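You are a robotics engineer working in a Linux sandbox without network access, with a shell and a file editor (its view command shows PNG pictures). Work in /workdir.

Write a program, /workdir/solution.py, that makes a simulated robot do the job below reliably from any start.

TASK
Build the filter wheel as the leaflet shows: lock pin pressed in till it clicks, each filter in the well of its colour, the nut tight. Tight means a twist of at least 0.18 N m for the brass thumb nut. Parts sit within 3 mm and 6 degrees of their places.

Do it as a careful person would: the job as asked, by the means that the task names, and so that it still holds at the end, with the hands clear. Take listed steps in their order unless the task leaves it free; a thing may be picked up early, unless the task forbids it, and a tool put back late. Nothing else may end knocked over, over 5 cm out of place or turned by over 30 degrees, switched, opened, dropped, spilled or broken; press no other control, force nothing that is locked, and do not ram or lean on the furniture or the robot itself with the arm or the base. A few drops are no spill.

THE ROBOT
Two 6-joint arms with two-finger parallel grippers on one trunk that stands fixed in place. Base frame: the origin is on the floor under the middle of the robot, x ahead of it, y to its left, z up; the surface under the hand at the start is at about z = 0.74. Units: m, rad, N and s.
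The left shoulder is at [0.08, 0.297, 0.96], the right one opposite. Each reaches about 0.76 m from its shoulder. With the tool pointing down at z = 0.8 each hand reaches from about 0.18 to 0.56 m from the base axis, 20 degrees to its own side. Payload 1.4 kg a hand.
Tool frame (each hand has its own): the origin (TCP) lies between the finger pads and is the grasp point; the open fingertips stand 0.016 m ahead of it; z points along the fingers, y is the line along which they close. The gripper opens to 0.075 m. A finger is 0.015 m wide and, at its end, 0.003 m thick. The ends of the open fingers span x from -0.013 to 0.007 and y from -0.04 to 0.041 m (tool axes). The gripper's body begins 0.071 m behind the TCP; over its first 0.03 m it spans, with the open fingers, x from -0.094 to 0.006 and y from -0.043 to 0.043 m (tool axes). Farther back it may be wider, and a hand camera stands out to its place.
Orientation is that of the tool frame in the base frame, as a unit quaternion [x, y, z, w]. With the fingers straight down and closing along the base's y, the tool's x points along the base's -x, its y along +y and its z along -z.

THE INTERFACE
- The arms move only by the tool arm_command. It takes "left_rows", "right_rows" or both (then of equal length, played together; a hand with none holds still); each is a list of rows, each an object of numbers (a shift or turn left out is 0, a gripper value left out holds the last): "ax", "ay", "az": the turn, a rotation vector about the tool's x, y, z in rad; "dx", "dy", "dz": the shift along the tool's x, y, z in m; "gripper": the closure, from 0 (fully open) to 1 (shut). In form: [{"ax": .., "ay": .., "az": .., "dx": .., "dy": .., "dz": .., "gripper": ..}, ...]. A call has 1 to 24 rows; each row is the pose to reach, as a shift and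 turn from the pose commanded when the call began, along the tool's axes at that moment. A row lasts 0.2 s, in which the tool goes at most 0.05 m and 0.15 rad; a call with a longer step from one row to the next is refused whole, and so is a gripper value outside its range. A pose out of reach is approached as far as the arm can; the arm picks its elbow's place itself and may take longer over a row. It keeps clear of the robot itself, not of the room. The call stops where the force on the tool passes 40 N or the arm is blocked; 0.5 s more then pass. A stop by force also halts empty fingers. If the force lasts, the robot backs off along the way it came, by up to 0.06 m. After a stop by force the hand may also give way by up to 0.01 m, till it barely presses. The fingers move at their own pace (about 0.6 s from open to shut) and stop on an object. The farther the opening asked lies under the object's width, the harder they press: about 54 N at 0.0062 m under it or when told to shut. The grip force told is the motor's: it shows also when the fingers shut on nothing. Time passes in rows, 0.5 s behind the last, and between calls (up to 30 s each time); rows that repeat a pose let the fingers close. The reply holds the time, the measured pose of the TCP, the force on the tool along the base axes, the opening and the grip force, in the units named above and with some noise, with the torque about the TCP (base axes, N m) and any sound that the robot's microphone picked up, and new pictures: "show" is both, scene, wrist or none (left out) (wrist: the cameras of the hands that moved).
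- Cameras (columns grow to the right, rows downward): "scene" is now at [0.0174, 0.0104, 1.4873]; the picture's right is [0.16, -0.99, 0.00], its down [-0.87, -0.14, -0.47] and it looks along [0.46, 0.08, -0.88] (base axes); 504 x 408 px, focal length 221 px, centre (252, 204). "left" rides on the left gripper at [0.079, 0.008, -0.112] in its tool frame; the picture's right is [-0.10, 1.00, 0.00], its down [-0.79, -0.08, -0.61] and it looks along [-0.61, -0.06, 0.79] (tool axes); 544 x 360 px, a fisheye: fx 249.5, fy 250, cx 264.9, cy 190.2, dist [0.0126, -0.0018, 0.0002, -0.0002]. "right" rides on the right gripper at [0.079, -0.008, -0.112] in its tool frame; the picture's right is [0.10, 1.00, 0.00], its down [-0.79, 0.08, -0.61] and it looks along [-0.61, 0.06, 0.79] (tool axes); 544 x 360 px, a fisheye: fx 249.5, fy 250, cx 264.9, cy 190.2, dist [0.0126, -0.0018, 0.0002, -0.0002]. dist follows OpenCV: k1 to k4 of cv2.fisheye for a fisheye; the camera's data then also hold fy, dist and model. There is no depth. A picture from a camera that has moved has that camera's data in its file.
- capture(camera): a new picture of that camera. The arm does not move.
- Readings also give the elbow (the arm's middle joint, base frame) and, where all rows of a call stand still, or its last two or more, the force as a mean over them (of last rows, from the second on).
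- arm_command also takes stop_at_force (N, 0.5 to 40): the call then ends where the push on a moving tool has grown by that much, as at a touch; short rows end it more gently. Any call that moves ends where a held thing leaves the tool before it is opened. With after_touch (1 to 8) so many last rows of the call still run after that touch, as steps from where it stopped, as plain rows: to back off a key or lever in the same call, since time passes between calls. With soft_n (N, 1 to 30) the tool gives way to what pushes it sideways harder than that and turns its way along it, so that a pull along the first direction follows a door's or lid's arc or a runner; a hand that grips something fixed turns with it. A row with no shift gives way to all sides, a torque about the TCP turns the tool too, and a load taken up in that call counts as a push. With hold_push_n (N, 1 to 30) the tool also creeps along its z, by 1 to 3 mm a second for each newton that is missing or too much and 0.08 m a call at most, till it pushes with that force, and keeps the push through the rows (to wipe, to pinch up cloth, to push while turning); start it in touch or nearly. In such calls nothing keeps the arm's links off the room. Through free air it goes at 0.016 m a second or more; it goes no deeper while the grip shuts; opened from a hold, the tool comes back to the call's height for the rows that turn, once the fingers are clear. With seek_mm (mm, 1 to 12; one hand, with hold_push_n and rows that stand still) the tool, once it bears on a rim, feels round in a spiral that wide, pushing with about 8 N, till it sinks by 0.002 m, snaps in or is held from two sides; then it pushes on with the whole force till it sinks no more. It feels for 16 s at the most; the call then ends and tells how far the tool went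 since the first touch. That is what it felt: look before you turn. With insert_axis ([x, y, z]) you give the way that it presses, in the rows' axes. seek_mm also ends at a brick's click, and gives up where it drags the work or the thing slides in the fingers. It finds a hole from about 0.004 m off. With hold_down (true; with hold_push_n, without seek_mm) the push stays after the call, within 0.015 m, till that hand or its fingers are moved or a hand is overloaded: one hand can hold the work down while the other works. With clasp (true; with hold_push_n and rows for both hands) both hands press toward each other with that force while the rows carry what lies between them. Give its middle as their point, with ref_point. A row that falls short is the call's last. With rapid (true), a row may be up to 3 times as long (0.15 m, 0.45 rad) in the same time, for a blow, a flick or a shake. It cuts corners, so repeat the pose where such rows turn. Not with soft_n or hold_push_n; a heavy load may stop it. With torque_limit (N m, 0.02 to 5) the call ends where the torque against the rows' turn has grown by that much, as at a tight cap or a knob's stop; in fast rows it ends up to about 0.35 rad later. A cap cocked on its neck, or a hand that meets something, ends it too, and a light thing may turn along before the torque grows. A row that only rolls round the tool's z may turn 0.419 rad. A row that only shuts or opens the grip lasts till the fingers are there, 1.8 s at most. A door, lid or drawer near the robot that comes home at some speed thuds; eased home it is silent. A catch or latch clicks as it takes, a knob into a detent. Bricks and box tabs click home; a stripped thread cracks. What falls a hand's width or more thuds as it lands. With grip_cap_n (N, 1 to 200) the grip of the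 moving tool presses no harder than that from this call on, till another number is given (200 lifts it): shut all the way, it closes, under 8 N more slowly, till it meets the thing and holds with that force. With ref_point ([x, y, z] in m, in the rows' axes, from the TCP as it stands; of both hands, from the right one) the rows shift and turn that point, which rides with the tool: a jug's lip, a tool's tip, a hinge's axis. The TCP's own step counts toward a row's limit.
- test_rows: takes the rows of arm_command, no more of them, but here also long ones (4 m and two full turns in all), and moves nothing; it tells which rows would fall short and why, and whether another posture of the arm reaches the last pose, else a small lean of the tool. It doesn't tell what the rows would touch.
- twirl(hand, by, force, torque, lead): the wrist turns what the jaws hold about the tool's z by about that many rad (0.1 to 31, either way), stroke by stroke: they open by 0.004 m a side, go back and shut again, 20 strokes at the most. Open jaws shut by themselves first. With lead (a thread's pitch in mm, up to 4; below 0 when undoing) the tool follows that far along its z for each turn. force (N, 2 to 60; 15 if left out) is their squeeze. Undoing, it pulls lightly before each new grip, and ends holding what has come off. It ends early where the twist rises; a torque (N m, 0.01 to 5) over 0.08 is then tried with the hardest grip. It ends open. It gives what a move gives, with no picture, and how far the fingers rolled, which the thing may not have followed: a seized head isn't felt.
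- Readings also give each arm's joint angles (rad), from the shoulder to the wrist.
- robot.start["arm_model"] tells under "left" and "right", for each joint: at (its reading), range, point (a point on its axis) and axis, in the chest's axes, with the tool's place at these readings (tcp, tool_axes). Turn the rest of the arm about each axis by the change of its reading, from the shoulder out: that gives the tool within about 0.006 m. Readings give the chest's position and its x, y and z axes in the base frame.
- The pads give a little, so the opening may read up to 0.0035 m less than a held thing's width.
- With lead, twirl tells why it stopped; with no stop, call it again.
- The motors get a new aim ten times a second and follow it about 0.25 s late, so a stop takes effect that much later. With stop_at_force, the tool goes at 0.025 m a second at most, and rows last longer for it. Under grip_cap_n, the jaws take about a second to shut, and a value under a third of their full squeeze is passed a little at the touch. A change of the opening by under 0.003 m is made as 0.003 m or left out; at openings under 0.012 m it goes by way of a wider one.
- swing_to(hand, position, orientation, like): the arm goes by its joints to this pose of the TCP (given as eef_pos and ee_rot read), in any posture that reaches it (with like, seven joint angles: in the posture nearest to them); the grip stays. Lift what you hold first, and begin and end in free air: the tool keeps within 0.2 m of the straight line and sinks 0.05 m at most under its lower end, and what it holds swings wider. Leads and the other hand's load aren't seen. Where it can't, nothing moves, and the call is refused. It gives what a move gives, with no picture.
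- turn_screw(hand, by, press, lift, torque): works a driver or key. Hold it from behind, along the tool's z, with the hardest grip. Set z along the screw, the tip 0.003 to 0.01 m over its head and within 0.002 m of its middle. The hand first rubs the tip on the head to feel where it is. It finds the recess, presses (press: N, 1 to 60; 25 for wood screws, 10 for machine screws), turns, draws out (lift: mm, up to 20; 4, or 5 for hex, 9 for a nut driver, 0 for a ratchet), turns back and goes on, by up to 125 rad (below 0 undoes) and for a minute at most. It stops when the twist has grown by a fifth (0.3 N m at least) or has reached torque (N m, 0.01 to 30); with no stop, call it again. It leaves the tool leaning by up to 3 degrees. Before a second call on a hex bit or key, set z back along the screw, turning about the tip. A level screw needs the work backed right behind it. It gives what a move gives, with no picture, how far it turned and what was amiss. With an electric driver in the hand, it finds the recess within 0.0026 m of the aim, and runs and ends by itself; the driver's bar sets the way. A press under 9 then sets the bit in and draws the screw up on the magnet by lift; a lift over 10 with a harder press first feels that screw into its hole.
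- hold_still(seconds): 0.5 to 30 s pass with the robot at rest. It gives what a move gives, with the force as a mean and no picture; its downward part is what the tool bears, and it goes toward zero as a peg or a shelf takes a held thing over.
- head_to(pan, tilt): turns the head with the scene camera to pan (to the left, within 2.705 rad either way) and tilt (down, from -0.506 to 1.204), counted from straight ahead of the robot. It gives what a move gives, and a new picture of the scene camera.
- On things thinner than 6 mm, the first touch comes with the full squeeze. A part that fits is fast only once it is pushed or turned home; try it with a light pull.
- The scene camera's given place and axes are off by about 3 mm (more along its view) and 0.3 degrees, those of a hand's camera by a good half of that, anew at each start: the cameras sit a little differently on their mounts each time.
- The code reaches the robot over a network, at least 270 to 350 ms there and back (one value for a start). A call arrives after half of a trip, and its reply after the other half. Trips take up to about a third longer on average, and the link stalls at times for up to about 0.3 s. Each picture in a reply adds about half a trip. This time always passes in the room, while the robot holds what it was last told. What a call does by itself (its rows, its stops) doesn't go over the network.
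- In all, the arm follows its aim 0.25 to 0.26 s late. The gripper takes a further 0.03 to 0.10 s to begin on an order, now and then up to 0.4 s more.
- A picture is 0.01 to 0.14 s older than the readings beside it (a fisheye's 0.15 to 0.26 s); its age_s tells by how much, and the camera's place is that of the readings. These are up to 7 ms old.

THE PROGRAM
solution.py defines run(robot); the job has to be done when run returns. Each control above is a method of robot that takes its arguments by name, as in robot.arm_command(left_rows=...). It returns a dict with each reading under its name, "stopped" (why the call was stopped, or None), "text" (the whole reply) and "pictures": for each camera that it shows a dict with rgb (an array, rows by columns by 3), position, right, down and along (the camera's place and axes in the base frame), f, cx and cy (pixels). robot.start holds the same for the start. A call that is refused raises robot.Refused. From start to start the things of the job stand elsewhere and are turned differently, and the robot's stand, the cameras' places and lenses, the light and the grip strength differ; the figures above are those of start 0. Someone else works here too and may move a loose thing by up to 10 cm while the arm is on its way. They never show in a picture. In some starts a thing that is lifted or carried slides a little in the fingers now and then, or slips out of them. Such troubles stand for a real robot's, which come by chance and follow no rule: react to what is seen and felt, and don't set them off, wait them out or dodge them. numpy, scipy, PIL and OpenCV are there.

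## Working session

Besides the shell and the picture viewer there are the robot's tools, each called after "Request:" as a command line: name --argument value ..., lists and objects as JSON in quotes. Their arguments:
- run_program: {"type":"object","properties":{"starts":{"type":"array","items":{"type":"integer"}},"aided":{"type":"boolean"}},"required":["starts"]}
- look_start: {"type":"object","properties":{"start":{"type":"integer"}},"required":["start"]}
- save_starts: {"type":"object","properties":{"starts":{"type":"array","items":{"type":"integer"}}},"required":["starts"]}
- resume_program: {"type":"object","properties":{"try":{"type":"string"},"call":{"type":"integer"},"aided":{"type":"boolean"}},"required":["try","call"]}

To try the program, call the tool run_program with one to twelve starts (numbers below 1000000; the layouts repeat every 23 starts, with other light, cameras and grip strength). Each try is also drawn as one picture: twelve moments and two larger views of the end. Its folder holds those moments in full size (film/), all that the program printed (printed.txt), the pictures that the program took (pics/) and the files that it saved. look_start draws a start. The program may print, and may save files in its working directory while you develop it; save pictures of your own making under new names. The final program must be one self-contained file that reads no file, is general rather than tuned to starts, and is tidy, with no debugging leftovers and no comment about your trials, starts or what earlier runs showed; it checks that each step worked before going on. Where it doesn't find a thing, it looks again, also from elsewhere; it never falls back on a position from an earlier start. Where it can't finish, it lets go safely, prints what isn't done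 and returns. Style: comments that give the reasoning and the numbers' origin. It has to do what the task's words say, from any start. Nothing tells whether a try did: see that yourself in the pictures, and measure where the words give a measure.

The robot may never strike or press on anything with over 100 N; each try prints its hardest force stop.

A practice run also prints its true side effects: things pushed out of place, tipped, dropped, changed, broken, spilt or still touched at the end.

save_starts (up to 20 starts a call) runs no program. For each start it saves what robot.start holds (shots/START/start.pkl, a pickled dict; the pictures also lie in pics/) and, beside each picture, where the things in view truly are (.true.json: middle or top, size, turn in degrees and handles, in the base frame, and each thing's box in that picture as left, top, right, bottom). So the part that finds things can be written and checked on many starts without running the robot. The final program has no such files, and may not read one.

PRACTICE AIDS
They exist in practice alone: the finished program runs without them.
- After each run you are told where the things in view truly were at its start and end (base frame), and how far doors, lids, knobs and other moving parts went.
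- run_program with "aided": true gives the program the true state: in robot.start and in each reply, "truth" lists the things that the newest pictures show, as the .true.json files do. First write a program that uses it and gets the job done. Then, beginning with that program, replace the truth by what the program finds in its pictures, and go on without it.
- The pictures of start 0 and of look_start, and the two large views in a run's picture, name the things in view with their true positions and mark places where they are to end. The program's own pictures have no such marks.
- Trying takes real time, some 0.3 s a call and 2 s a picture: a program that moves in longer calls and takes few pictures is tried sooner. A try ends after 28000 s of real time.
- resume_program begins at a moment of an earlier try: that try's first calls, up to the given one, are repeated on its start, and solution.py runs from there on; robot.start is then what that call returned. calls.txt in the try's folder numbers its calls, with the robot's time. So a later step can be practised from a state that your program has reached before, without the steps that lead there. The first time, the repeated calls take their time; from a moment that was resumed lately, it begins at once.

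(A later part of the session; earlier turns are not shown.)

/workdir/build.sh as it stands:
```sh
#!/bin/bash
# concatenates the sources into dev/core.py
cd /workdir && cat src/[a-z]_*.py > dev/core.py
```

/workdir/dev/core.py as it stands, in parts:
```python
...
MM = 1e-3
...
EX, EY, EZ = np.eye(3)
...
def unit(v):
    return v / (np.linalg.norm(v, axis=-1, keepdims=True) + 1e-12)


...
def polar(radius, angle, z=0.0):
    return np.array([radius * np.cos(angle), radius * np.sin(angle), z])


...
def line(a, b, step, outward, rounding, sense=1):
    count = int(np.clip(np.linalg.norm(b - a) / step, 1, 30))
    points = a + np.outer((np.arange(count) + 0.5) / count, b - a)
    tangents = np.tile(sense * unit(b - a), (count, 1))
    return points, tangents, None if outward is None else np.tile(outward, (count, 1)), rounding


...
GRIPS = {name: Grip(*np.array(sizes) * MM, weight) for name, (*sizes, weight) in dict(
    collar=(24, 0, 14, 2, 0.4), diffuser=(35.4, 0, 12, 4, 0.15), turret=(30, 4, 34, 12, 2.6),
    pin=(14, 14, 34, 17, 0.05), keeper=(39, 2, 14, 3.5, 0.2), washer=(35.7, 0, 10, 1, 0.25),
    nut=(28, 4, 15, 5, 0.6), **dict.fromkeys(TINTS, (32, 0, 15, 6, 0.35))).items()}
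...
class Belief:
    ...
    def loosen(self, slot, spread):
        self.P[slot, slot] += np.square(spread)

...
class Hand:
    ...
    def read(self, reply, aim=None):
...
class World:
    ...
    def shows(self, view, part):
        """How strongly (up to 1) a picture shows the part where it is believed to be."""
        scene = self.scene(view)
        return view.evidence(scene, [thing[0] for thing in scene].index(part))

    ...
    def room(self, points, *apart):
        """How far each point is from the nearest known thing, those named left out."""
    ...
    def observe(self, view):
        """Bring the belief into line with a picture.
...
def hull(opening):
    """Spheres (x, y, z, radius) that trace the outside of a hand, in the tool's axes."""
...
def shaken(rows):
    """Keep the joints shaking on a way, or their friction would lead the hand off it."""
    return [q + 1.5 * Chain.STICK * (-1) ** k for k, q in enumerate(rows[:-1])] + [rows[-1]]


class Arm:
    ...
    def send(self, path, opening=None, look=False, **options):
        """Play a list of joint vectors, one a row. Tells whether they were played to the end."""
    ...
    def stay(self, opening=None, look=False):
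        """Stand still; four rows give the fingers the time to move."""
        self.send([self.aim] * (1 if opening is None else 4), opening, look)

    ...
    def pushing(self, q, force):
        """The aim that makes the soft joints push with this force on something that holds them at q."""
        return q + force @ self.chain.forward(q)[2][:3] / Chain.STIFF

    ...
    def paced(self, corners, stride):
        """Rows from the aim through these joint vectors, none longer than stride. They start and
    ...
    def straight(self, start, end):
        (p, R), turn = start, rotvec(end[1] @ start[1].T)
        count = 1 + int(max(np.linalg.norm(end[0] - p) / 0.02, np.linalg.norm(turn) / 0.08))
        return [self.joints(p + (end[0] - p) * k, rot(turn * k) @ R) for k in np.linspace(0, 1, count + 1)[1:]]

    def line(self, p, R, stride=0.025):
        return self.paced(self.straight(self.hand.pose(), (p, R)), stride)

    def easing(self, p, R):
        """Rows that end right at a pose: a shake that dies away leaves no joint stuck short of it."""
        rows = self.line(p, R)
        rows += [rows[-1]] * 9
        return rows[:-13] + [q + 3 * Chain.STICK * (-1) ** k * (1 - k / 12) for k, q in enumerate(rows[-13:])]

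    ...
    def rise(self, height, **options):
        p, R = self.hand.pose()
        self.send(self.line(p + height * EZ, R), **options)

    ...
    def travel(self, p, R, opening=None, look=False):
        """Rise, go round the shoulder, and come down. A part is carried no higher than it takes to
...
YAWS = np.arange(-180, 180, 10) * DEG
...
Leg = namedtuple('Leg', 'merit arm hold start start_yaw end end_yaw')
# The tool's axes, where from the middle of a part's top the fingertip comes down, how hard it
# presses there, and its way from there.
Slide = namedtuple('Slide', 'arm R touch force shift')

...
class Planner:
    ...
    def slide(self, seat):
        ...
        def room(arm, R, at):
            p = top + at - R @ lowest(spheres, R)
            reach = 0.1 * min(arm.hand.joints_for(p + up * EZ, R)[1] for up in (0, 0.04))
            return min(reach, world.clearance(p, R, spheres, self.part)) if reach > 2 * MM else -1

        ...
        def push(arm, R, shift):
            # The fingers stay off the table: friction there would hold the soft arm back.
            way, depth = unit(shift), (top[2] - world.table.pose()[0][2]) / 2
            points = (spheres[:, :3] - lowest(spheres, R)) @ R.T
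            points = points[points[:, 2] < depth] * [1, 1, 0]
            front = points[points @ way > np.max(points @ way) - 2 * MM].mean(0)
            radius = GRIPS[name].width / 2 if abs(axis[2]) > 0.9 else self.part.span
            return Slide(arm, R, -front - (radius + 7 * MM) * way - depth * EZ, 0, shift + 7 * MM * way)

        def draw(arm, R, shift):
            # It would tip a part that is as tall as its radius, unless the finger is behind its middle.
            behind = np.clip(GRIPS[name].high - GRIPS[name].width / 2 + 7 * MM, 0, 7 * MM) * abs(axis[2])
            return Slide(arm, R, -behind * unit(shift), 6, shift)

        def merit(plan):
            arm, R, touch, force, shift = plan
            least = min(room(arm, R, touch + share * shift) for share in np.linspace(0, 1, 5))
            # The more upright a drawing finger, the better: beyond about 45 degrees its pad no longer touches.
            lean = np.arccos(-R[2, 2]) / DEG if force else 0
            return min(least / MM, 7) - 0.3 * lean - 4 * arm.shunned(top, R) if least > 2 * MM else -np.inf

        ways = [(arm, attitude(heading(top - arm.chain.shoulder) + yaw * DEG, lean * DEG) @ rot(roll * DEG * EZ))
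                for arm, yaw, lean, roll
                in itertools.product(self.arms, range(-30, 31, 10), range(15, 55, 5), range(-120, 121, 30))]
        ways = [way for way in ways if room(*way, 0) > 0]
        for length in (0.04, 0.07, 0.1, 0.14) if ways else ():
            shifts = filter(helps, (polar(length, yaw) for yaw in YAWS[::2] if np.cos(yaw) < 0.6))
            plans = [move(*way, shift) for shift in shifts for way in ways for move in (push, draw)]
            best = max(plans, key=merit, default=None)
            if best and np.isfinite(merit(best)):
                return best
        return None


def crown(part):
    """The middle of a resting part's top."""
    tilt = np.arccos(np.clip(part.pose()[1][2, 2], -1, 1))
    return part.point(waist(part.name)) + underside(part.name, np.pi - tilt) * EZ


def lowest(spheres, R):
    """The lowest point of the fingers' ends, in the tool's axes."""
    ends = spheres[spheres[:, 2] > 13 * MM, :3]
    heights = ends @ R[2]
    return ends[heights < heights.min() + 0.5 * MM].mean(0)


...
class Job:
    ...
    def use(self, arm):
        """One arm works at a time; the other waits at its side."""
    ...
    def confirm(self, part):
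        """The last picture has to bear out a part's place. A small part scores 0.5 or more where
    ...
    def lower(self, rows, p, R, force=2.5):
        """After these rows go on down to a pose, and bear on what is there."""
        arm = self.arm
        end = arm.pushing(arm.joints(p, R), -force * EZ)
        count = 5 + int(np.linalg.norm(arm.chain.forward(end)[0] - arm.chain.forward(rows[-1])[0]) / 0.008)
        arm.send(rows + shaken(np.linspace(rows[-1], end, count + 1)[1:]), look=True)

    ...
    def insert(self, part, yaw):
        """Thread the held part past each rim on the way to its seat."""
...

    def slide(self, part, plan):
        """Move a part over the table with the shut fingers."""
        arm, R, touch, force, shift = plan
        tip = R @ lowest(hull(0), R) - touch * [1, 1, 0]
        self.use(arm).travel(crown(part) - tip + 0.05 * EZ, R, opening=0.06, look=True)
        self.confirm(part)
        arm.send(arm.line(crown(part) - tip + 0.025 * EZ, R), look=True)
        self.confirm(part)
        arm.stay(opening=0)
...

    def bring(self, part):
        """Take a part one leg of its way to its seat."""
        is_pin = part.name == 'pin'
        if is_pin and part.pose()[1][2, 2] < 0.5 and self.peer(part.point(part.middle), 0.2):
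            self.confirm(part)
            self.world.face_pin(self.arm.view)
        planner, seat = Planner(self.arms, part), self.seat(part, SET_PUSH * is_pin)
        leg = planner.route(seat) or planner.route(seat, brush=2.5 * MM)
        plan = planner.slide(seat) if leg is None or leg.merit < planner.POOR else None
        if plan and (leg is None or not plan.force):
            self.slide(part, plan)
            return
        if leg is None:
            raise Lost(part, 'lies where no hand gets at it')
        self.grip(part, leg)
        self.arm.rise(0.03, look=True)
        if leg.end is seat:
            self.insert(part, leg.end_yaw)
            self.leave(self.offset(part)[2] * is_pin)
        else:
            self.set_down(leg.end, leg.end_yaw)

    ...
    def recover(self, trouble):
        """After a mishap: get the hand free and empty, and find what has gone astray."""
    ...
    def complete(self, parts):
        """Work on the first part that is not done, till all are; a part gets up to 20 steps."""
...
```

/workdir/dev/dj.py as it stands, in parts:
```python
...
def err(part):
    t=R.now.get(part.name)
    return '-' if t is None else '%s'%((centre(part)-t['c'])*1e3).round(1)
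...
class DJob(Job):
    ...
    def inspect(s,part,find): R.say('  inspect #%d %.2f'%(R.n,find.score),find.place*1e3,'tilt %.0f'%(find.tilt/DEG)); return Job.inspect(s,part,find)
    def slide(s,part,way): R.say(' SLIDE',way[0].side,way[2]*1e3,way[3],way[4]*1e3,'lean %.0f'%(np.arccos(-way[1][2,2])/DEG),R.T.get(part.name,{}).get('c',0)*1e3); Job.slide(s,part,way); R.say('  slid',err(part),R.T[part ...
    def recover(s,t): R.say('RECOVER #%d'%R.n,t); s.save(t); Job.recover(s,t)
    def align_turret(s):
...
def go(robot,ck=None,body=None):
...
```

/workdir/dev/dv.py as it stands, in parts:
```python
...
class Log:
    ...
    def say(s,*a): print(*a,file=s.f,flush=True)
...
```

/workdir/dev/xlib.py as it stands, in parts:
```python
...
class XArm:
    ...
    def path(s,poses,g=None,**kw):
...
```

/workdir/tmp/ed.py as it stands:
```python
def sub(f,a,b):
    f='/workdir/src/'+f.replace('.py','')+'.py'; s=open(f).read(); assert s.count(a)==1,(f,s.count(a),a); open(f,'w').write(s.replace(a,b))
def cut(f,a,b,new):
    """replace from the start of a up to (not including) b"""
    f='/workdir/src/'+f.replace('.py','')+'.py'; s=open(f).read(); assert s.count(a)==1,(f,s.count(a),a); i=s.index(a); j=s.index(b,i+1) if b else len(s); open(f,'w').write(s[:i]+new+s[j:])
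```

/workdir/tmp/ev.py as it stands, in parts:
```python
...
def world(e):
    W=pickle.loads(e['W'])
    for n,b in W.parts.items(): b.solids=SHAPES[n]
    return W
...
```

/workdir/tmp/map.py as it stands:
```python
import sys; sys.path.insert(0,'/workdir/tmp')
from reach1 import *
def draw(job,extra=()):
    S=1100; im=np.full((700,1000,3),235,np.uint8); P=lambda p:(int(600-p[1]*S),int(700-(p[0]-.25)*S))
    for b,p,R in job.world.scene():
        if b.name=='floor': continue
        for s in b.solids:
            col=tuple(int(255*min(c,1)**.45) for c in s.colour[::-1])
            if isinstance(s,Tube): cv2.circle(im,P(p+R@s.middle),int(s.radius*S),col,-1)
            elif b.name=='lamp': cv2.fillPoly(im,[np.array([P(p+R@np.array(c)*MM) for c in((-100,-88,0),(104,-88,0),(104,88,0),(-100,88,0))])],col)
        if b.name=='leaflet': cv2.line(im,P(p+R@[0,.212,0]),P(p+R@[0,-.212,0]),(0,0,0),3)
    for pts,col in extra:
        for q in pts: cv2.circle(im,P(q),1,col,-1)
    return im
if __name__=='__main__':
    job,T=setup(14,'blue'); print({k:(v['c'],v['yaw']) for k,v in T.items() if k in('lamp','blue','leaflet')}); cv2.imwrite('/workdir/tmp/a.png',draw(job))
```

```bash
cd /workdir; ./L 060; ./L 059; cat tmp/sl3.py; cat tmp/dr2.py
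```

```text
RES lean 50 roll 90 aside 0 land -0.5 1.7 -0.3 hand 5.3 part 2.0 [ 755. -159.  745.] 0 [ 3.7 -0.1  1. ] F [6.0, 0.2, 2.0]
skip 50 60 -0.08 9
RES lean 55 roll 60 aside 0 land -1.3 1.2 -2.2 hand 5.2 part 5.1 [ 749. -160.  745.] 0 [ 7.9 -0.2  1. ] F [2.8, 0.9, 2.9]
skip 50 -60 -0.02 9
RES lean 50 roll 90 aside 8 land -0.3 8.4 0.5 hand 6.1 part 2.0 [ 744. -161.  745.] 0 [4.8 0.3 0.9] F [1.0, -1.0, 3.0]
RES lean 50 roll 60 aside 8 land 0.1 9.0 0.0 hand 6.1 part 3.1 [ 741. -162.  745.] 0 [6.1 0.7 0.9] F [1.7, -0.6, 3.8]
skip 50 30 -0.04 9
RES lean 45 roll 90 aside 8 land -0.3 6.2 0.4 hand 4.7 part 4.1 [ 737. -162.  745.] 0 [6.  0.  0.9] F [1.3, 0.4, 3.8]
skip 45 60 -0.06 9
skip 45 -60 -0.06 9
RES lean 45 roll -90 aside 8 land -1.3 9.3 0.5 hand 3.8 part 2.9 [ 733. -162.  745.] 0 [ 5.9 -0.2  0.9] F [0.0, 0.4, 4.2]
skip 40 90 -0.02 10
skip 50 120 -0.01 -7
RES lean 55 roll 30 aside 8 land -0.1 6.6 0.1 hand 5.6 part 1.2 [ 730. -164.  745.] 0 [3.4 0.9 0.8] F [1.0, -0.3, 4.2]
RES lean 50 roll -30 aside 8 land -0.1 9.8 0.6 hand 6.2 part 2.2 [ 727. -165.  745.] 0 [4.5 0.2 0.7] F [0.7, -0.5, 3.5]
RES lean 50 roll 90 aside 0 land -0.9 -0.4 0.2 hand 5.8 part 3.1 [ 724. -166.  745.] 0 [5.3 0.1 0.7] F [-0.1, 0.2, 4.3]
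RES lean 50 roll 60 aside 0 land -2.6 1.2 -1.8 hand 3.7 part 5.1 [ 719. -167.  745.] 0 [7.5 0.3 0.6] F [0.8, -0.1, 3.4]
END ok done 11 calls 345 real 367 | tur [0.1 0.2 0. ] t0 pin [-0.5  0.1 -0.5] t0 pur [ 0.1  0.8 -0.2] t0 blu [ 0.5  0.  -0.2] t0 gre [ 0.5  0.4 -0.2] t0 yel [-0.   0.6 -0.2] t0 ora [-0.5  0.4 -0.2] t0
STEP washer #248 err [ 2. -0.  1.]
 SLIDE right [ 0.  0. -0.] 6 [-40.  -0.   0.] lean 50 [ 757. -159.  745.]
  slid - [ 717. -170.  755.] 141
STEP washer #261 err [-7.  1. -9.]
 grip right merit 1.4 tilt 0>0 to [0.53 0.07 0.83]
  confirm #266 washer 0.68 shows 0.53 -
  held #269 lean 50 open 34.0 agr 0.69 err [ 2.4 -1.2  1. ] tilt 0 true 180
  above #275 bel [-1.   0.  26.1] t0 true [-1.   0.3 26. ] t179 agr 0.74 lamp 0.82
  lower #276 bel [ 0.3 -0.5  5.9] t0 true [0.  0.2 6. ] t179 agr 0.72 lamp 0.81
  above #276 bel [ 0.3 -0.5  5.9] t0 true [0.  0.2 6. ] t179 agr 0.72 lamp 0.81
  lower #277 bel [ 0.4 -0.1 -0.7] t0 true [ 0.   0.2 -0. ] t179 agr 0.82 lamp 0.81
  seated washer True 0.57 #280 bel [ 0.4 -0.1 -0.6] t0 true [ 0.   0.2 -0. ] t180 agr 0.78 lamp 0.83
  seated washer True 0.57 #284 bel [-0.1 -0.5 -0.4] t0 true [ 0.   0.2 -0. ] t180 agr 0.88 lamp 0.88
END ok done 12 calls 285 real 185 | tur [0.1 0.2 0. ] t0 pin [-0.5  0.1 -0.5] t0 pur [ 0.1  0.8 -0.2] t0 blu [ 0.5  0.  -0.2] t0 gre [ 0.5  0.4 -0.2] t0 yel [-0.   0.6 -0.2] t0 ora [-0.5  0.4 -0.2] t0
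import sys; sys.path.insert(0,'/workdir/tmp')
from map import *
def show(job,n):
    b=job.parts[n]; P=Planner(job.arms,b); seat=job.seat(b); t=time.time(); leg=P.route(seat) or P.route(seat,brush=2.5*MM); t1=time.time()
    plan=P.slide(seat) if leg is None or leg.merit<1.1 else None; o=''
    if plan:
        z=plan.R[:,2]; h=heading(z); roll=heading((attitude(h,np.arccos(-z[2])).T@plan.R)[:,0])
        o='%s lean %.0f yaw %.0f roll %.0f touch %s F %d shift %s margin %.2f'%(plan.arm.side,np.arccos(-z[2])/DEG,h/DEG,roll/DEG,(plan.touch*1e3).round(),plan.force,(plan.shift*1e3).round(),plan.arm.hand.joints_for(crown(b)+plan.touch-plan.R@lowest(hull(0),plan.R),plan.R)[1])
    print(n,b.pose()[0][:2]*1e3,'leg',leg and '%.2f'%leg.merit,o,'%.0fs %.0fs'%(t1-t,time.time()-t1),flush=True); return plan
if __name__=='__main__':
    job,T=setup(3,'washer'); show(job,'washer')
    job,T=setup(14,'blue'); W=job.world; W.lay(W.parts['leaflet'],np.array([.755,-.02,0]),0)
    for x,y,tilt,yaw in((671,-1,0,0),(671,10,0,0),(671,21,0,0),(671,35,0,0),(671,50,0,0),(650,0,0,0),(630,0,0,0),(700,0,0,0),(671,10,90,0),(671,10,90,90)):
        W.lay(job.parts['blue'],np.array([x,y,0])*MM,yaw*DEG,tilt*DEG); show(job,'blue')
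import sys,glob; sys.path.insert(0,'/workdir/dev')
from dv import *
d=glob.glob('/workdir/runs/%s*'%sys.argv[1])[0]; start,rec=pickle.load(open(d+'/rec.pkl','rb')); name=sys.argv[2]
for n,nm,kw,r in rec:
    if int(sys.argv[3])<=n<=int(sys.argv[4]):
        side='left' if 'left_rows' in kw else 'right'; T=truth(r.get('truth') or []); t=T.get(name)
        print(n,len(kw.get(side+'_rows',[])),np.array(r[side+'_eef_pos'])*1e3,r[side+'_ft_force'],r[side+'_opening'],t and (t['c']*1e3,t['tilt'],t['yaw']))
```

```bash
cd /workdir; cat > tmp/e1.py <<'EOF'
import sys; sys.path.insert(0,'/workdir/tmp')
from ed import *
sub('e_plan','''# The tool's axes, where from the middle of a part's top the fingertip comes down, how hard it
# presses there, and its way from there.
Slide = namedtuple('Slide', 'arm R touch force shift')''','''# The tool's axes, where from the middle of a part's top the fingertip comes down, how hard it
# presses there, its way from there, and the part's whole way.
Slide = namedtuple('Slide', 'arm R touch force stroke shift')''')
sub('e_plan','''            return Slide(arm, R, -front - (radius + 7 * MM) * way - depth * EZ, 0, shift + 7 * MM * way)
''','''            return Slide(arm, R, -front - (radius + 7 * MM) * way - depth * EZ, 0, shift + 7 * MM * way, shift)
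''')
sub('e_plan','''            # It would tip a part that is as tall as its radius, unless the finger is behind its middle.
            behind = np.clip(GRIPS[name].high - GRIPS[name].width / 2 + 7 * MM, 0, 7 * MM) * abs(axis[2])
            return Slide(arm, R, -behind * unit(shift), 6, shift)
''','''            # A part tips once the finger is nearer its front edge than the part is tall. So the
            # finger starts behind the middle, and stops 3 mm short of there even if it skids.
            radius = GRIPS[name].width / 2 * abs(axis[2])
            length = np.clip(1.45 * radius - GRIPS[name].high - 3 * MM, 6 * MM, 14 * MM)
            return Slide(arm, R, -0.45 * radius * unit(shift), 4, length * unit(shift), shift)
''')
sub('e_plan','''            arm, R, touch, force, shift = plan
            least = min(room(arm, R, touch + share * shift) for share in np.linspace(0, 1, 5))
''','''            arm, R, touch, force, _, shift = plan
            least = min(room(arm, R, touch + share * shift) for share in np.linspace(0, 1.2, 5))
''')
s=open('/workdir/src/f_job.py').read()
a=s.index('    def slide(self, part, plan):'); b=s.index('    def bring(self, part):')
s=s[:a]+'''    def stroke(self, part, plan):
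        """One stroke of the shut fingers, and a look at how far the part has come."""
        arm, R, touch, force, stroke, _ = plan
        tip = R @ lowest(hull(0), R) - touch * [1, 1, 0]
        arm.travel(crown(part) - tip + 0.05 * EZ, R, opening=0.06, look=True)
        self.confirm(part)
        arm.send(arm.line(crown(part) - tip + 0.025 * EZ, R), look=True)
        self.confirm(part)
        arm.stay(opening=0)
        p = crown(part) - tip + touch[2] * EZ
        self.lower(arm.easing(p + (3 * MM - touch[2]) * EZ, R), p, R, force)
        arm.send(shaken(arm.paced([arm.pushing(q, -force * EZ) for q in arm.straight((p, R), (p + stroke, R))], 0.006)))
        # The part has come all the way, or the fingers have left it behind somewhere.
        arm.rise(0.04)
        part.known = False
        arm.stay(opening=0.06, look=True)
        part.known, origin = True, part.p

        def shown(share):
            part.p = origin + share * stroke
            return self.world.shows(arm.view, part)

        shown(max(np.linspace(0, 1.1, 23), key=shown))
        self.world.belief.loosen(part.slot, part.loose)
        arm.seen = self.world.observe(arm.view)
        self.confirm(part)

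    def slide(self, part, plan):
        """Move a part over the table, stroke by stroke, for as long as it comes along."""
        self.use(plan.arm)
        way, goal = unit(plan.shift), crown(part) + plan.shift
        for _ in range(12 if plan.force else 1):
            before = crown(part)
            self.stroke(part, plan)
            if (crown(part) - before) @ way < plan.stroke @ way / 6:
                plan.arm.failed.append((before, plan.R))
                return
            if (goal - crown(part)) @ way < 3 * MM:
                return

'''+s[b:]
open('/workdir/src/f_job.py','w').write(s)
EOF
python tmp/e1.py; ./build.sh; awk 'length>120' dev/core.py
python - <<'EOF'
s=open('/workdir/dev/dj.py').read()
s=s.replace("way[3],way[4]*1e3,","way[3],way[4]*1e3,way[5]*1e3,")
s=s.replace("    def recover(s,t):","    def stroke(s,part,plan): Job.stroke(s,part,plan); R.say('  stroke #%d'%R.n,err(part),R.T[part.name]['c']*1e3,R.T[part.name]['tilt'])\n    def recover(s,t):")
open('/workdir/dev/dj.py','w').write(s)
EOF
sed -i "s/(plan.shift\*1e3).round(),plan.arm/((plan.stroke*1e3).round(),(plan.shift*1e3).round()),plan.arm/" tmp/sl3.py
cat > solution.py <<'EOF'
import sys; sys.path.insert(0,'/workdir/dev')
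from dj import *
def run(robot): go(robot,ck='/workdir/runs/039_start26/ck248.pkl',body=lambda job,R: job.complete([job.parts['washer']]))
EOF
OMP_NUM_THREADS=1 timeout 500 python tmp/sl3.py
```

```text
washer [ 757. -159.] leg None right lean 50 yaw -9 roll 90 touch [ 8.  0. -0.] F 4 shift (array([-13.,  -0.,   0.]), array([-40.,  -0.,   0.])) margin 0.10 2s 8s
blue [671.  -1.] leg None left lean 40 yaw -16 roll -90 touch [ 4. -6. -0.] F 4 shift (array([-3.,  5.,  0.]), array([-20.,  35.,   0.])) margin 0.10 2s 10s
blue [671.  10.] leg 0.89 left lean 50 yaw -55 roll 30 touch [ -3. -28.  -8.] F 0 shift (array([ 8., 46.,  0.]), array([ 7., 39.,  0.])) margin 0.03 17s 11s
blue [671.  21.] leg 1.25  1s 0s
blue [671.  35.] leg 1.42  1s 0s
blue [671.  50.] leg 1.55  1s 0s
blue [650.   0.] leg 1.04 left lean 35 yaw -17 roll -90 touch [-1. -7. -0.] F 4 shift (array([1., 6., 0.]), array([ 7., 39.,  0.])) margin 0.16 15s 7s
blue [630.   0.] leg None left lean 30 yaw -18 roll -90 touch [-4. -6. -0.] F 4 shift (array([3., 5., 0.]), array([20., 35.,  0.])) margin 0.17 2s 4s
blue [700.   0.] leg None left lean 45 yaw -5 roll -90 touch [ 4. -6. -0.] F 4 shift (array([-3.,  5.,  0.]), array([-20.,  35.,   0.])) margin 0.03 2s 9s
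blue [678.5  10. ] leg None  1s 3s
blue [671.   17.5] leg None  1s 2s
```

Request:
resume_program --try "039_start26" --call 248 --aided true

```text
start 26: the program ran to its end; ended at 1272 s after 118 calls; force stops 0; side effects: none; picture: runs/061_start26/film.png
truly, at the start (base frame, m): filter viewer lamp middle [0.529, 0.069, 0.792], turned -84.0 degrees; opal diffuser middle [0.463, 0.498, 0.746], turned -121.0 degrees; brass collar middle [0.421, 0.294, 0.747], turned 22.0 degrees; filter turret middle [0.581, 0.322, 0.757], turned 103.0 degrees; red filter cell middle [0.41, -0.203, 0.748], turned -71.0 degrees; orange filter cell middle [0.567, -0.267, 0.748], turned 70.0 degrees; yellow filter cell middle [0.396, -0.015, 0.748], turned 12.0 degrees; green filter cell middle [0.467, -0.371, 0.748], turned -11.0 degrees; blue filter cell middle [0.682, -0.007, 0.748], turned 61.0 degrees; purple filter cell middle [0.533, -0.177, 0.748], turned 178.0 degrees; keeper ring middle [0.448, -0.105, 0.747], turned -89.0 degrees; thick washer middle [0.757, -0.159, 0.745], turned -62.0 degrees; brass thumb nut middle [0.675, -0.098, 0.747], turned -96.0 degrees; lock pin middle [0.384, 0.157, 0.747], turned -121.0 degrees; pin holder middle [0.425, 0.425, 0.75], turned -90.0 degrees
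truly, at the end (base frame, m): filter viewer lamp middle [0.529, 0.069, 0.792], turned -84.0 degrees; filter turret middle [0.53, 0.061, 0.809], turned -84.0 degrees; red filter cell middle [0.477, 0.065, 0.804], turned -51.0 degrees; orange filter cell middle [0.508, 0.024, 0.804], turned 110.0 degrees; yellow filter cell middle [0.56, 0.029, 0.804], turned 22.0 degrees; green filter cell middle [0.581, 0.076, 0.804], turned 28.0 degrees; blue filter cell middle [0.55, 0.118, 0.804], turned 90.0 degrees; purple filter cell middle [0.499, 0.113, 0.804], turned -152.0 degrees; keeper ring middle [0.529, 0.072, 0.819], turned -69.0 degrees; thick washer middle [0.529, 0.071, 0.832], turned -36.0 degrees; brass thumb nut middle [0.675, -0.098, 0.747], turned -96.0 degrees; lock pin middle [0.538, -0.016, 0.798], turned 150.0 degrees; pin holder middle [0.425, 0.425, 0.75], turned -90.0 degrees; leaflet middle [0.837, 0.141, 0.873], turned -87.0 degrees
ok 12
```

```bash
cd /workdir; ./L 061
```

```text
STEP washer #248 err [ 2. -0.  1.]
 SLIDE right [ 6.15  5.16 -0.  ] 4 [-9.87 -8.28  0.  ] [-30.64 -25.71   0.  ] lean 50 [ 757. -159.  745.]
  stroke #261 [ 2.1 -0.1  1. ] [ 754. -160.  745.] 0
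  stroke #271 [ 2.1 -0.9  1. ] [ 754. -160.  745.] 0
  slid [ 2.1 -0.9  1. ] [ 754. -160.  745.] 0
STEP washer #271 err [ 2. -1.  1.]
 SLIDE right [ 8.03  0.   -0.  ] 4 [-12.88  -0.     0.  ] [-40.  -0.   0.] lean 50 [ 754. -160.  745.]
  stroke #282 [ 2.9 -0.9  1. ] [ 751. -160.  745.] 0
  stroke #292 [ 2.2 -1.4  1. ] [ 750. -160.  745.] 0
  slid [ 2.2 -1.4  1. ] [ 750. -160.  745.] 0
STEP washer #292 err [ 2. -1.  1.]
 SLIDE right [ 8.03  0.   -0.  ] 4 [-12.88  -0.     0.  ] [-40.  -0.   0.] lean 50 [ 750. -160.  745.]
  stroke #302 [ 1.5 -0.7  1. ] [ 747. -160.  745.] 0
  stroke #312 [ 2.2 -0.3  1. ] [ 744. -161.  745.] 0
  stroke #322 [ 2.  -0.5  1. ] [ 741. -161.  745.] 0
  stroke #332 [ 2.3 -0.9  1. ] [ 740. -161.  745.] 0
  slid [ 2.3 -0.9  1. ] [ 740. -161.  745.] 0
STEP washer #332 err [ 2. -1.  1.]
 SLIDE right [ 26.27 -18.72  -4.84] 0 [-36.    30.21   0.  ] [-30.64  25.71   0.  ] lean 50 [ 740. -161.  745.]
  stroke #342 [1.9 0.2 1.1] [ 724. -137.  745.] 0
  slid [1.9 0.2 1.1] [ 724. -137.  745.] 0
STEP washer #342 err [2. 0. 1.]
 grip right merit 1.1 tilt 0>0 to [0.53 0.07 0.83]
  held #350 lean 50 open 33.7 agr 0.73 err [ 2.5 -0.1  1. ] tilt 0 true 0
  above #356 bel [ 0.3 -0.9 25.5] t1 true [-0.1 -0.8 26. ] t1 agr 0.73 lamp 0.82
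  lower #357 bel [ 0.4 -0.6  6.5] t0 true [0.  0.2 7. ] t1 agr 0.75 lamp 0.80
  above #357 bel [ 0.4 -0.6  6.5] t0 true [0.  0.2 7. ] t1 agr 0.75 lamp 0.80
  lower #358 bel [ 0.2 -0.7 -0.4] t0 true [ 0.   0.2 -0. ] t1 agr 0.86 lamp 0.81
  seated washer True 0.54 #361 bel [ 0.1 -0.1 -0.3] t0 true [ 0.   0.2 -0. ] t0 agr 0.80 lamp 0.82
  seated washer True 0.59 #365 bel [-0.  -0.6 -0.4] t0 true [ 0.   0.2 -0. ] t0 agr 0.89 lamp 0.88
END ok done 12 calls 366 real 537 | tur [0.1 0.2 0. ] t0 pin [-0.5  0.1 -0.5] t0 pur [ 0.1  0.8 -0.2] t0 blu [ 0.5  0.  -0.2] t0 gre [ 0.5  0.4 -0.2] t0 yel [-0.   0.6 -0.2] t0 ora [-0.5  0.4 -0.2] t0
```

```bash
cd /workdir; grep -n "def drag" -A42 tmp/sol_047.py | head -120; ls runs | grep -E "start(3|26|49|72)$"; for r in $(ls runs | grep -E "start(3|26|49|72)$"); do echo $r; grep -E "DRAG|dragged|SLIDE|slid" runs/$r/log.txt 2>/dev/null | cut -c1-150; done; python tmp/dr2.py 061 washer 250 342 | cut -c1-150
```

```text
008_start3
013_start3
032_start3
033_start3
038_start3
039_start26
040_start49
048_start72
059_start26
060_start26
061_start26
008_start3
013_start3
032_start3
 SLIDE right [-0.04 -0.    0.  ] {'c': array([ 0.76, -0.16,  0.74]), 'yaw': -62.0, 'tilt': 0, 'z': [0.74, 0.75]}
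  slid [-4.4  1.3 -3.5] {'c': array([ 0.76, -0.16,  0.74]), 'yaw': -62.0, 'tilt': 0, 'z': [0.74, 0.75]}
 SLIDE right [-0.04 -0.    0.  ] {'c': array([ 0.76, -0.16,  0.74]), 'yaw': -62.0, 'tilt': 0, 'z': [0.74, 0.75]}
  slid [-1.3  1.9 -3.5] {'c': array([ 0.72, -0.16,  0.74]), 'yaw': -65.0, 'tilt': 0, 'z': [0.74, 0.75]}
 SLIDE right [-0.04 -0.    0.  ] {'c': array([ 0.73, -0.16,  0.74]), 'yaw': -77.0, 'tilt': 0, 'z': [0.74, 0.75]}
  slid [-1.7  2.3 -3.9] {'c': array([ 0.7 , -0.16,  0.74]), 'yaw': -80.0, 'tilt': 0, 'z': [0.74, 0.75]}
033_start3
038_start3
 SLIDE right [-0.04 -0.    0.  ] {'c': array([ 0.76, -0.16,  0.74]), 'yaw': -62.0, 'tilt': 0, 'z': [0.74, 0.75]}
  slid [-0.4  1.7 -2.3] {'c': array([ 0.75, -0.16,  0.74]), 'yaw': -64.0, 'tilt': 0, 'z': [0.74, 0.75]}
 SLIDE right [-0.04 -0.    0.  ] {'c': array([ 0.75, -0.16,  0.74]), 'yaw': -64.0, 'tilt': 0, 'z': [0.74, 0.75]}
  slid [ 0.6  1.8 -2.3] {'c': array([ 0.75, -0.16,  0.74]), 'yaw': -64.0, 'tilt': 0, 'z': [0.74, 0.75]}
 SLIDE right [-0.04 -0.    0.  ] {'c': array([ 0.75, -0.16,  0.74]), 'yaw': -64.0, 'tilt': 0, 'z': [0.74, 0.75]}
  slid [-0.3  1.7 -2.1] {'c': array([ 0.71, -0.17,  0.74]), 'yaw': -59.0, 'tilt': 0, 'z': [0.74, 0.75]}
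039_start26
 SLIDE right [ 0.  0. -0.] [-0.04 -0.    0.  ] {'c': array([ 0.76, -0.16,  0.74]), 'yaw': -62.0, 'tilt': 0, 'z': [0.74, 0.75]}
  slid [ 3.3 -0.2  1. ] {'c': array([ 0.75, -0.16,  0.74]), 'yaw': -63.0, 'tilt': 0, 'z': [0.74, 0.75]}
 SLIDE right [ 0.  0. -0.] [-0.04 -0.    0.  ] {'c': array([ 0.75, -0.16,  0.74]), 'yaw': -63.0, 'tilt': 0, 'z': [0.74, 0.75]}
  slid [ 2.2 -0.4  1. ] {'c': array([ 0.72, -0.16,  0.74]), 'yaw': -62.0, 'tilt': 0, 'z': [0.74, 0.75]}
040_start49
048_start72
059_start26
 SLIDE right [ 0.  0. -0.] 6 [-40.  -0.   0.] lean 50 [ 757. -159.  745.]
  slid - [ 717. -170.  755.] 141
060_start26
061_start26
 SLIDE right [ 6.15  5.16 -0.  ] 4 [-9.87 -8.28  0.  ] [-30.64 -25.71   0.  ] lean 50 [ 757. -159.  745.]
  slid [ 2.1 -0.9  1. ] [ 754. -160.  745.] 0
 SLIDE right [ 8.03  0.   -0.  ] 4 [-12.88  -0.     0.  ] [-40.  -0.   0.] lean 50 [ 754. -160.  745.]
  slid [ 2.2 -1.4  1. ] [ 750. -160.  745.] 0
 SLIDE right [ 8.03  0.   -0.  ] 4 [-12.88  -0.     0.  ] [-40.  -0.   0.] lean 50 [ 750. -160.  745.]
  slid [ 2.3 -0.9  1. ] [ 740. -161.  745.] 0
 SLIDE right [ 26.27 -18.72  -4.84] 0 [-36.    30.21   0.  ] [-30.64  25.71   0.  ] lean 50 [ 740. -161.  745.]
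  slid [1.9 0.2 1.1] [ 724. -137.  745.] 0
250 24 [241.3 504.4 994.5] [0.7, 0.1, -0.1] 0.0486 (array([ 757., -159.,  745.]), 0, -62.0)
251 2 [229.4 506.  997. ] [-0.6, -0.9, -1.0] 0.0486 (array([ 757., -159.,  745.]), 0, -62.0)
252 24 [ 720.9 -272.6  856.4] [-5.4, -0.2, 0.2] 0.0598 (array([ 757., -159.,  745.]), 0, -62.0)
253 6 [ 755.4 -159.1  859.3] [4.7, 1.3, 0.6] 0.0598 (array([ 757., -159.,  745.]), 0, -62.0)
254 8 [ 757.  -158.6  820.7] [-0.2, 0.1, 1.3] 0.0598 (array([ 757., -159.,  745.]), 0, -62.0)
255 6 [ 755.2 -158.5  792.8] [-1.3, 0.2, 0.3] 0.0598 (array([ 757., -159.,  745.]), 0, -62.0)
256 4 [ 755.8 -158.4  791.4] [-1.4, 0.1, 0.4] 0.0 (array([ 757., -159.,  745.]), 0, -62.0)
257 24 [ 753.4 -157.8  760.3] [-1.7, 0.1, 3.5] 0.0 (array([ 757., -159.,  745.]), 0, -62.0)
258 2 [ 753.4 -157.7  760.5] [-1.3, 0.3, 3.9] 0.0 (array([ 757., -159.,  745.]), 0, -62.0)
259 6 [ 745.8 -163.9  759.9] [-1.7, -0.5, 4.9] 0.0 (array([ 755., -159.,  745.]), 0, -63.0)
260 10 [ 746.9 -162.9  797. ] [1.1, 1.4, -1.0] 0.0 (array([ 754., -160.,  745.]), 0, -63.0)
261 6 [ 746.3 -163.3  796.2] [1.4, 0.6, -0.8] 0.0602 (array([ 754., -160.,  745.]), 0, -63.0)
262 7 [ 744.5 -164.   846. ] [-0.1, -0.9, -0.3] 0.0602 (array([ 754., -160.,  745.]), 0, -63.0)
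263 4 [ 753.6 -162.4  858.9] [-8.1, -1.3, -0.1] 0.0602 (array([ 754., -160.,  745.]), 0, -63.0)
264 8 [ 753.1 -161.   818.3] [-1.7, -1.0, 1.4] 0.0602 (array([ 754., -160.,  745.]), 0, -63.0)
265 7 [ 752.4 -160.7  791.3] [-2.0, -0.2, 1.3] 0.0602 (array([ 754., -160.,  745.]), 0, -63.0)
266 4 [ 752.3 -160.3  791. ] [-1.1, -0.3, -0.3] 0.0 (array([ 754., -160.,  745.]), 0, -63.0)
267 24 [ 749.8 -158.9  760.2] [-5.1, -1.2, 3.6] 0.0 (array([ 754., -160.,  745.]), 0, -63.0)
268 2 [ 750.  -159.4  760.5] [-1.3, -0.4, 2.9] 0.0 (array([ 754., -160.,  745.]), 0, -63.0)
269 6 [ 742.7 -165.4  760.6] [2.1, 1.2, 2.1] 0.0 (array([ 754., -160.,  745.]), 0, -63.0)
270 10 [ 743.3 -165.7  795.8] [-4.5, 0.2, 0.8] 0.0 (array([ 754., -160.,  745.]), 0, -63.0)
271 6 [ 742.8 -164.9  797.3] [-0.1, 0.2, 0.0] 0.0602 (array([ 754., -160.,  745.]), 0, -63.0)
272 7 [ 741.3 -165.1  846.9] [-1.6, -0.7, -1.8] 0.0602 (array([ 754., -160.,  745.]), 0, -63.0)
273 24 [ 715.  -173.9  844.2] [4.8, 1.4, 0.1] 0.0602 (array([ 754., -160.,  745.]), 0, -63.0)
274 17 [ 753.5 -163.   858.3] [-5.9, -1.2, 0.8] 0.0602 (array([ 754., -160.,  745.]), 0, -63.0)
275 8 [ 754.5 -161.3  817.3] [0.2, -0.6, 0.7] 0.0602 (array([ 754., -160.,  745.]), 0, -63.0)
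276 7 [ 754.4 -160.1  793.1] [-0.5, 0.0, 0.6] 0.0602 (array([ 754., -160.,  745.]), 0, -63.0)
277 4 [ 754.  -159.8  790.1] [-1.2, 1.0, -0.3] 0.0 (array([ 754., -160.,  745.]), 0, -63.0)
278 24 [ 751.1 -160.1  758.6] [-0.2, -0.4, 3.0] 0.0 (array([ 754., -160.,  745.]), 0, -63.0)
279 2 [ 750.8 -158.7  759.2] [0.6, 0.5, 3.9] 0.0 (array([ 754., -160.,  745.]), 0, -63.0)
280 6 [ 740.8 -159.7  759.3] [2.6, 0.3, 2.3] 0.0 (array([ 752., -160.,  745.]), 0, -62.0)
281 10 [ 741.7 -158.9  795.9] [3.8, 1.5, -1.7] 0.0 (array([ 751., -160.,  745.]), 0, -62.0)
282 6 [ 740.7 -159.5  795.7] [0.0, 0.0, 0.4] 0.0605 (array([ 751., -160.,  745.]), 0, -62.0)
283 7 [ 739.5 -159.4  845.2] [-2.8, -1.2, -0.5] 0.0605 (array([ 751., -160.,  745.]), 0, -62.0)
284 4 [ 750.2 -159.4  857.5] [-3.5, -0.5, 0.5] 0.0605 (array([ 751., -160.,  745.]), 0, -62.0)
285 8 [ 751.2 -158.6  818. ] [0.0, -0.3, 1.0] 0.0605 (array([ 751., -160.,  745.]), 0, -62.0)
286 7 [ 751.  -160.   792.4] [-0.6, 0.1, 0.8] 0.0605 (array([ 751., -160.,  745.]), 0, -62.0)
287 4 [ 750.6 -160.   790.2] [0.1, 0.0, 0.6] 0.0 (array([ 751., -160.,  745.]), 0, -62.0)
288 24 [ 747.7 -161.9  759.4] [2.2, 0.5, 2.5] 0.0 (array([ 751., -160.,  745.]), 0, -62.0)
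289 2 [ 747.8 -163.1  759.3] [-0.6, -0.7, 3.3] 0.0 (array([ 751., -160.,  745.]), 0, -62.0)
290 6 [ 738.  -162.6  758.9] [-0.5, -0.9, 2.3] 0.0 (array([ 751., -160.,  745.]), 0, -62.0)
291 9 [ 739.3 -162.4  797.3] [1.5, 0.7, -1.0] 0.0 (array([ 750., -160.,  745.]), 0, -62.0)
292 6 [ 738.7 -162.7  796.6] [0.6, 0.3, -0.5] 0.0602 (array([ 750., -160.,  745.]), 0, -62.0)
293 7 [ 737.1 -163.7  844.9] [-0.8, -1.1, -0.4] 0.0602 (array([ 750., -160.,  745.]), 0, -62.0)
294 10 [ 748.5 -162.1  859.1] [-0.2, 0.3, -0.7] 0.0602 (array([ 750., -160.,  745.]), 0, -62.0)
295 8 [ 748.6 -162.8  817.4] [-1.1, 0.3, 1.1] 0.0602 (array([ 750., -160.,  745.]), 0, -62.0)
296 7 [ 749.2 -163.9  793. ] [-5.8, -1.3, 1.6] 0.0602 (array([ 750., -160.,  745.]), 0, -62.0)
297 4 [ 749.4 -164.8  791.4] [1.1, 0.5, 0.4] 0.0 (array([ 750., -160.,  745.]), 0, -62.0)
298 24 [ 746.6 -166.4  759.9] [-1.4, -0.4, 3.2] 0.0 (array([ 750., -160.,  745.]), 0, -62.0)
299 2 [ 746.6 -166.3  760. ] [-1.4, -0.3, 3.7] 0.0 (array([ 750., -160.,  745.]), 0, -62.0)
300 6 [ 737. -166.  760.] [3.2, 0.2, 2.2] 0.0 (array([ 747., -161.,  745.]), 0, -62.0)
301 9 [ 737.2 -165.8  795.3] [-5.1, -0.3, 1.0] 0.0 (array([ 747., -160.,  745.]), 0, -62.0)
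302 6 [ 736.5 -166.   795.8] [0.5, -0.7, 0.9] 0.0602 (array([ 747., -160.,  745.]), 0, -62.0)
303 7 [ 735.1 -166.5  846.5] [-0.4, 0.1, -1.6] 0.0602 (array([ 747., -160.,  745.]), 0, -62.0)
304 4 [ 745.3 -164.4  860.5] [-1.5, -1.4, 0.3] 0.0602 (array([ 747., -160.,  745.]), 0, -62.0)
305 8 [ 746.1 -164.5  819.7] [-0.6, 0.3, 0.4] 0.0602 (array([ 747., -160.,  745.]), 0, -62.0)
306 7 [ 745.9 -164.1  793.6] [-2.2, 0.3, -0.1] 0.0602 (array([ 747., -160.,  745.]), 0, -62.0)
307 4 [ 745.7 -163.8  791.5] [-1.5, 0.1, 0.1] 0.0 (array([ 747., -160.,  745.]), 0, -62.0)
308 24 [ 743.  -163.   759.8] [0.7, -0.3, 3.5] 0.0 (array([ 747., -160.,  745.]), 0, -62.0)
309 2 [ 743.2 -163.4  760. ] [-1.1, 0.3, 3.3] 0.0 (array([ 747., -160.,  745.]), 0, -62.0)
310 6 [ 733.2 -166.3  760.2] [6.7, 0.9, 1.7] 0.0 (array([ 745., -161.,  745.]), 0, -62.0)
311 9 [ 733.6 -165.1  796.2] [3.3, 1.1, -0.7] 0.0 (array([ 744., -161.,  745.]), 0, -62.0)
312 6 [ 733.4 -165.6  795.9] [3.2, -0.3, -0.9] 0.0602 (array([ 744., -161.,  745.]), 0, -62.0)
313 7 [ 732.3 -165.3  845.5] [-3.0, 0.7, -1.1] 0.0602 (array([ 744., -161.,  745.]), 0, -62.0)
314 4 [ 742.1 -164.8  856.6] [-3.9, 0.2, 0.3] 0.0602 (array([ 744., -161.,  745.]), 0, -62.0)
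315 8 [ 743.1 -163.8  817.9] [-0.4, 0.3, -0.4] 0.0602 (array([ 744., -161.,  745.]), 0, -62.0)
316 7 [ 743.8 -164.3  793.5] [-0.9, -0.2, 1.2] 0.0602 (array([ 744., -161.,  745.]), 0, -62.0)
317 4 [ 743.8 -164.4  791.6] [1.0, 0.1, 1.0] 0.0 (array([ 744., -161.,  745.]), 0, -62.0)
318 24 [ 741.3 -166.5  759.7] [-2.4, 0.7, 4.2] 0.0 (array([ 744., -161.,  745.]), 0, -62.0)
319 2 [ 741.4 -166.4  759.9] [-2.5, -0.2, 3.7] 0.0 (array([ 744., -161.,  745.]), 0, -62.0)
320 6 [ 731.6 -167.9  760.1] [2.9, 1.4, 1.3] 0.0 (array([ 742., -161.,  745.]), 0, -61.0)
321 9 [ 732.6 -167.5  795. ] [3.6, 0.3, -0.1] 0.0 (array([ 741., -161.,  745.]), 0, -61.0)
322 6 [ 732.  -167.4  795.4] [0.7, -0.7, -0.3] 0.0598 (array([ 741., -161.,  745.]), 0, -61.0)
323 7 [ 730.9 -166.9  846.3] [-0.1, 0.7, -0.9] 0.0598 (array([ 741., -161.,  745.]), 0, -61.0)
324 4 [ 739.8 -165.9  857.1] [-3.4, -0.2, 0.1] 0.0598 (array([ 741., -161.,  745.]), 0, -61.0)
325 8 [ 740.4 -165.1  817.9] [-0.2, 0.2, -0.1] 0.0598 (array([ 741., -161.,  745.]), 0, -61.0)
326 7 [ 739.7 -164.7  790.2] [-0.7, 0.3, -0.1] 0.0598 (array([ 741., -161.,  745.]), 0, -61.0)
327 4 [ 739.6 -164.9  789.5] [-1.5, -0.7, 0.6] 0.0 (array([ 741., -161.,  745.]), 0, -61.0)
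328 24 [ 737.4 -165.6  760.4] [2.9, 0.3, 1.8] 0.0 (array([ 741., -161.,  745.]), 0, -61.0)
329 2 [ 737.3 -165.5  759.9] [-0.2, -0.1, 3.2] 0.0 (array([ 741., -161.,  745.]), 0, -61.0)
330 6 [ 727.7 -165.4  760.2] [4.3, -0.2, 2.0] 0.0 (array([ 740., -161.,  745.]), 0, -61.0)
331 9 [ 729.7 -165.3  797.8] [3.0, 0.1, -0.3] 0.0 (array([ 740., -161.,  745.]), 0, -61.0)
332 6 [ 727.4 -165.2  796.4] [0.5, 0.4, 0.2] 0.0598 (array([ 740., -161.,  745.]), 0, -61.0)
333 7 [ 726.7 -164.8  847. ] [0.8, 0.0, -1.3] 0.0598 (array([ 740., -161.,  745.]), 0, -61.0)
334 24 [ 701.3 -180.8  839.8] [-4.6, -0.8, 0.1] 0.0598 (array([ 740., -161.,  745.]), 0, -61.0)
335 21 [ 758.7 -183.8  859.8] [1.0, 0.2, 1.4] 0.0598 (array([ 740., -161.,  745.]), 0, -61.0)
336 8 [ 758.4 -184.   816.5] [0.0, -1.0, 0.5] 0.0598 (array([ 740., -161.,  745.]), 0, -61.0)
337 7 [ 758.3 -183.7  791.2] [-0.6, 0.4, 0.1] 0.0598 (array([ 740., -161.,  745.]), 0, -61.0)
338 4 [ 758.8 -183.7  790.2] [-2.5, -0.2, 0.6] 0.0 (array([ 740., -161.,  745.]), 0, -61.0)
339 20 [ 758.  -183.7  759.7] [0.4, 0.1, 0.8] 0.0 (array([ 740., -161.,  745.]), 0, -61.0)
340 12 [ 725.8 -157.2  760.4] [5.1, 1.8, -1.0] 0.0 (array([ 724., -137.,  745.]), 0, -65.0)
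341 6 [ 725.7 -156.9  796.1] [1.8, 1.1, -0.1] 0.0 (array([ 724., -137.,  745.]), 0, -66.0)
342 6 [ 724.9 -156.7  796.1] [-0.3, 0.7, 0.2] 0.0598 (array([ 724., -137.,  745.]), 0, -66.0)
```

```bash
cd /workdir; cat > tmp/e2.py <<'EOF'
import sys; sys.path.insert(0,'/workdir/tmp')
from ed import *
sub('e_plan','''        for length in (0.04, 0.07, 0.1, 0.14) if ways else ():
            shifts = filter(helps, (polar(length, yaw) for yaw in YAWS[::2] if np.cos(yaw) < 0.6))
            plans = [move(*way, shift) for shift in shifts for way in ways for move in (push, draw)]
            best = max(plans, key=merit, default=None)
''','''        for move, length in itertools.product((push, draw), (0.04, 0.07, 0.1, 0.14)) if ways else ():
            shifts = filter(helps, (polar(length, yaw) for yaw in YAWS[::2] if np.cos(yaw) < 0.6))
            best = max((move(*way, shift) for shift in shifts for way in ways), key=merit, default=None)
''')
sub('e_plan','range(15, 55, 5)','range(18, 59, 5)')
EOF
python tmp/e2.py; ./build.sh; OMP_NUM_THREADS=1 timeout 560 python tmp/sl3.py
```

```text
washer [ 757. -159.] leg None right lean 58 yaw 31 roll -90 touch [11. 29. -5.] F 0 shift (array([ -19., -105.,    0.]), array([-17., -98.,   0.])) margin 0.17 1s 22s
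blue [671.  -1.] leg None right lean 43 yaw 36 roll 90 touch [  3. -24.  -8.] F 0 shift (array([-8., 46.,  0.]), array([-7., 39.,  0.])) margin 0.09 2s 9s
blue [671.  10.] leg 0.89 left lean 43 yaw -55 roll 60 touch [-13. -21.  -8.] F 0 shift (array([23., 41.,  0.]), array([20., 35.,  0.])) margin 0.13 16s 10s
blue [671.  21.] leg 1.25  1s 0s
blue [671.  35.] leg 1.42  1s 0s
blue [671.  50.] leg 1.55  1s 0s
blue [650.   0.] leg 1.04 left lean 33 yaw -7 roll -90 touch [-1. -7. -0.] F 4 shift (array([1., 6., 0.]), array([ 7., 39.,  0.])) margin 0.11 16s 18s
blue [630.   0.] leg None left lean 43 yaw -58 roll 30 touch [-4. -6. -0.] F 4 shift (array([3., 5., 0.]), array([20., 35.,  0.])) margin 0.21 2s 9s
blue [700.   0.] leg None left lean 48 yaw -15 roll -90 touch [ 4. -6. -0.] F 4 shift (array([-3.,  5.,  0.]), array([-20.,  35.,   0.])) margin 0.10 2s 24s
blue [678.5  10. ] leg None  1s 3s
blue [671.   17.5] leg None  1s 2s
```

Request:
resume_program --try "039_start26" --call 248 --aided true

```text
start 26: the program ran to its end; ended at 1100 s after 56 calls; force stops 0; side effects: none; picture: runs/062_start26/film.png
truly, at the start (base frame, m): filter viewer lamp middle [0.529, 0.069, 0.792], turned -84.0 degrees; opal diffuser middle [0.463, 0.498, 0.746], turned -121.0 degrees; brass collar middle [0.421, 0.294, 0.747], turned 22.0 degrees; filter turret middle [0.581, 0.322, 0.757], turned 103.0 degrees; red filter cell middle [0.41, -0.203, 0.748], turned -71.0 degrees; orange filter cell middle [0.567, -0.267, 0.748], turned 70.0 degrees; yellow filter cell middle [0.396, -0.015, 0.748], turned 12.0 degrees; green filter cell middle [0.467, -0.371, 0.748], turned -11.0 degrees; blue filter cell middle [0.682, -0.007, 0.748], turned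 61.0 degrees; purple filter cell middle [0.533, -0.177, 0.748], turned 178.0 degrees; keeper ring middle [0.448, -0.105, 0.747], turned -89.0 degrees; thick washer middle [0.757, -0.159, 0.745], turned -62.0 degrees; brass thumb nut middle [0.675, -0.098, 0.747], turned -96.0 degrees; lock pin middle [0.384, 0.157, 0.747], turned -121.0 degrees; pin holder middle [0.425, 0.425, 0.75], turned -90.0 degrees
truly, at the end (base frame, m): filter viewer lamp middle [0.529, 0.069, 0.792], turned -84.0 degrees; filter turret middle [0.53, 0.061, 0.809], turned -84.0 degrees; red filter cell middle [0.477, 0.065, 0.804], turned -51.0 degrees; orange filter cell middle [0.508, 0.024, 0.804], turned 110.0 degrees; yellow filter cell middle [0.56, 0.029, 0.804], turned 22.0 degrees; green filter cell middle [0.581, 0.076, 0.804], turned 28.0 degrees; blue filter cell middle [0.55, 0.118, 0.804], turned 90.0 degrees; purple filter cell middle [0.499, 0.113, 0.804], turned -152.0 degrees; keeper ring middle [0.529, 0.072, 0.819], turned -69.0 degrees; thick washer middle [0.529, 0.071, 0.832], turned -37.0 degrees; brass thumb nut middle [0.675, -0.098, 0.747], turned -96.0 degrees; lock pin middle [0.538, -0.016, 0.798], turned 150.0 degrees; pin holder middle [0.425, 0.425, 0.75], turned -90.0 degrees; leaflet middle [0.837, 0.141, 0.873], turned -87.0 degrees
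ok 12
```

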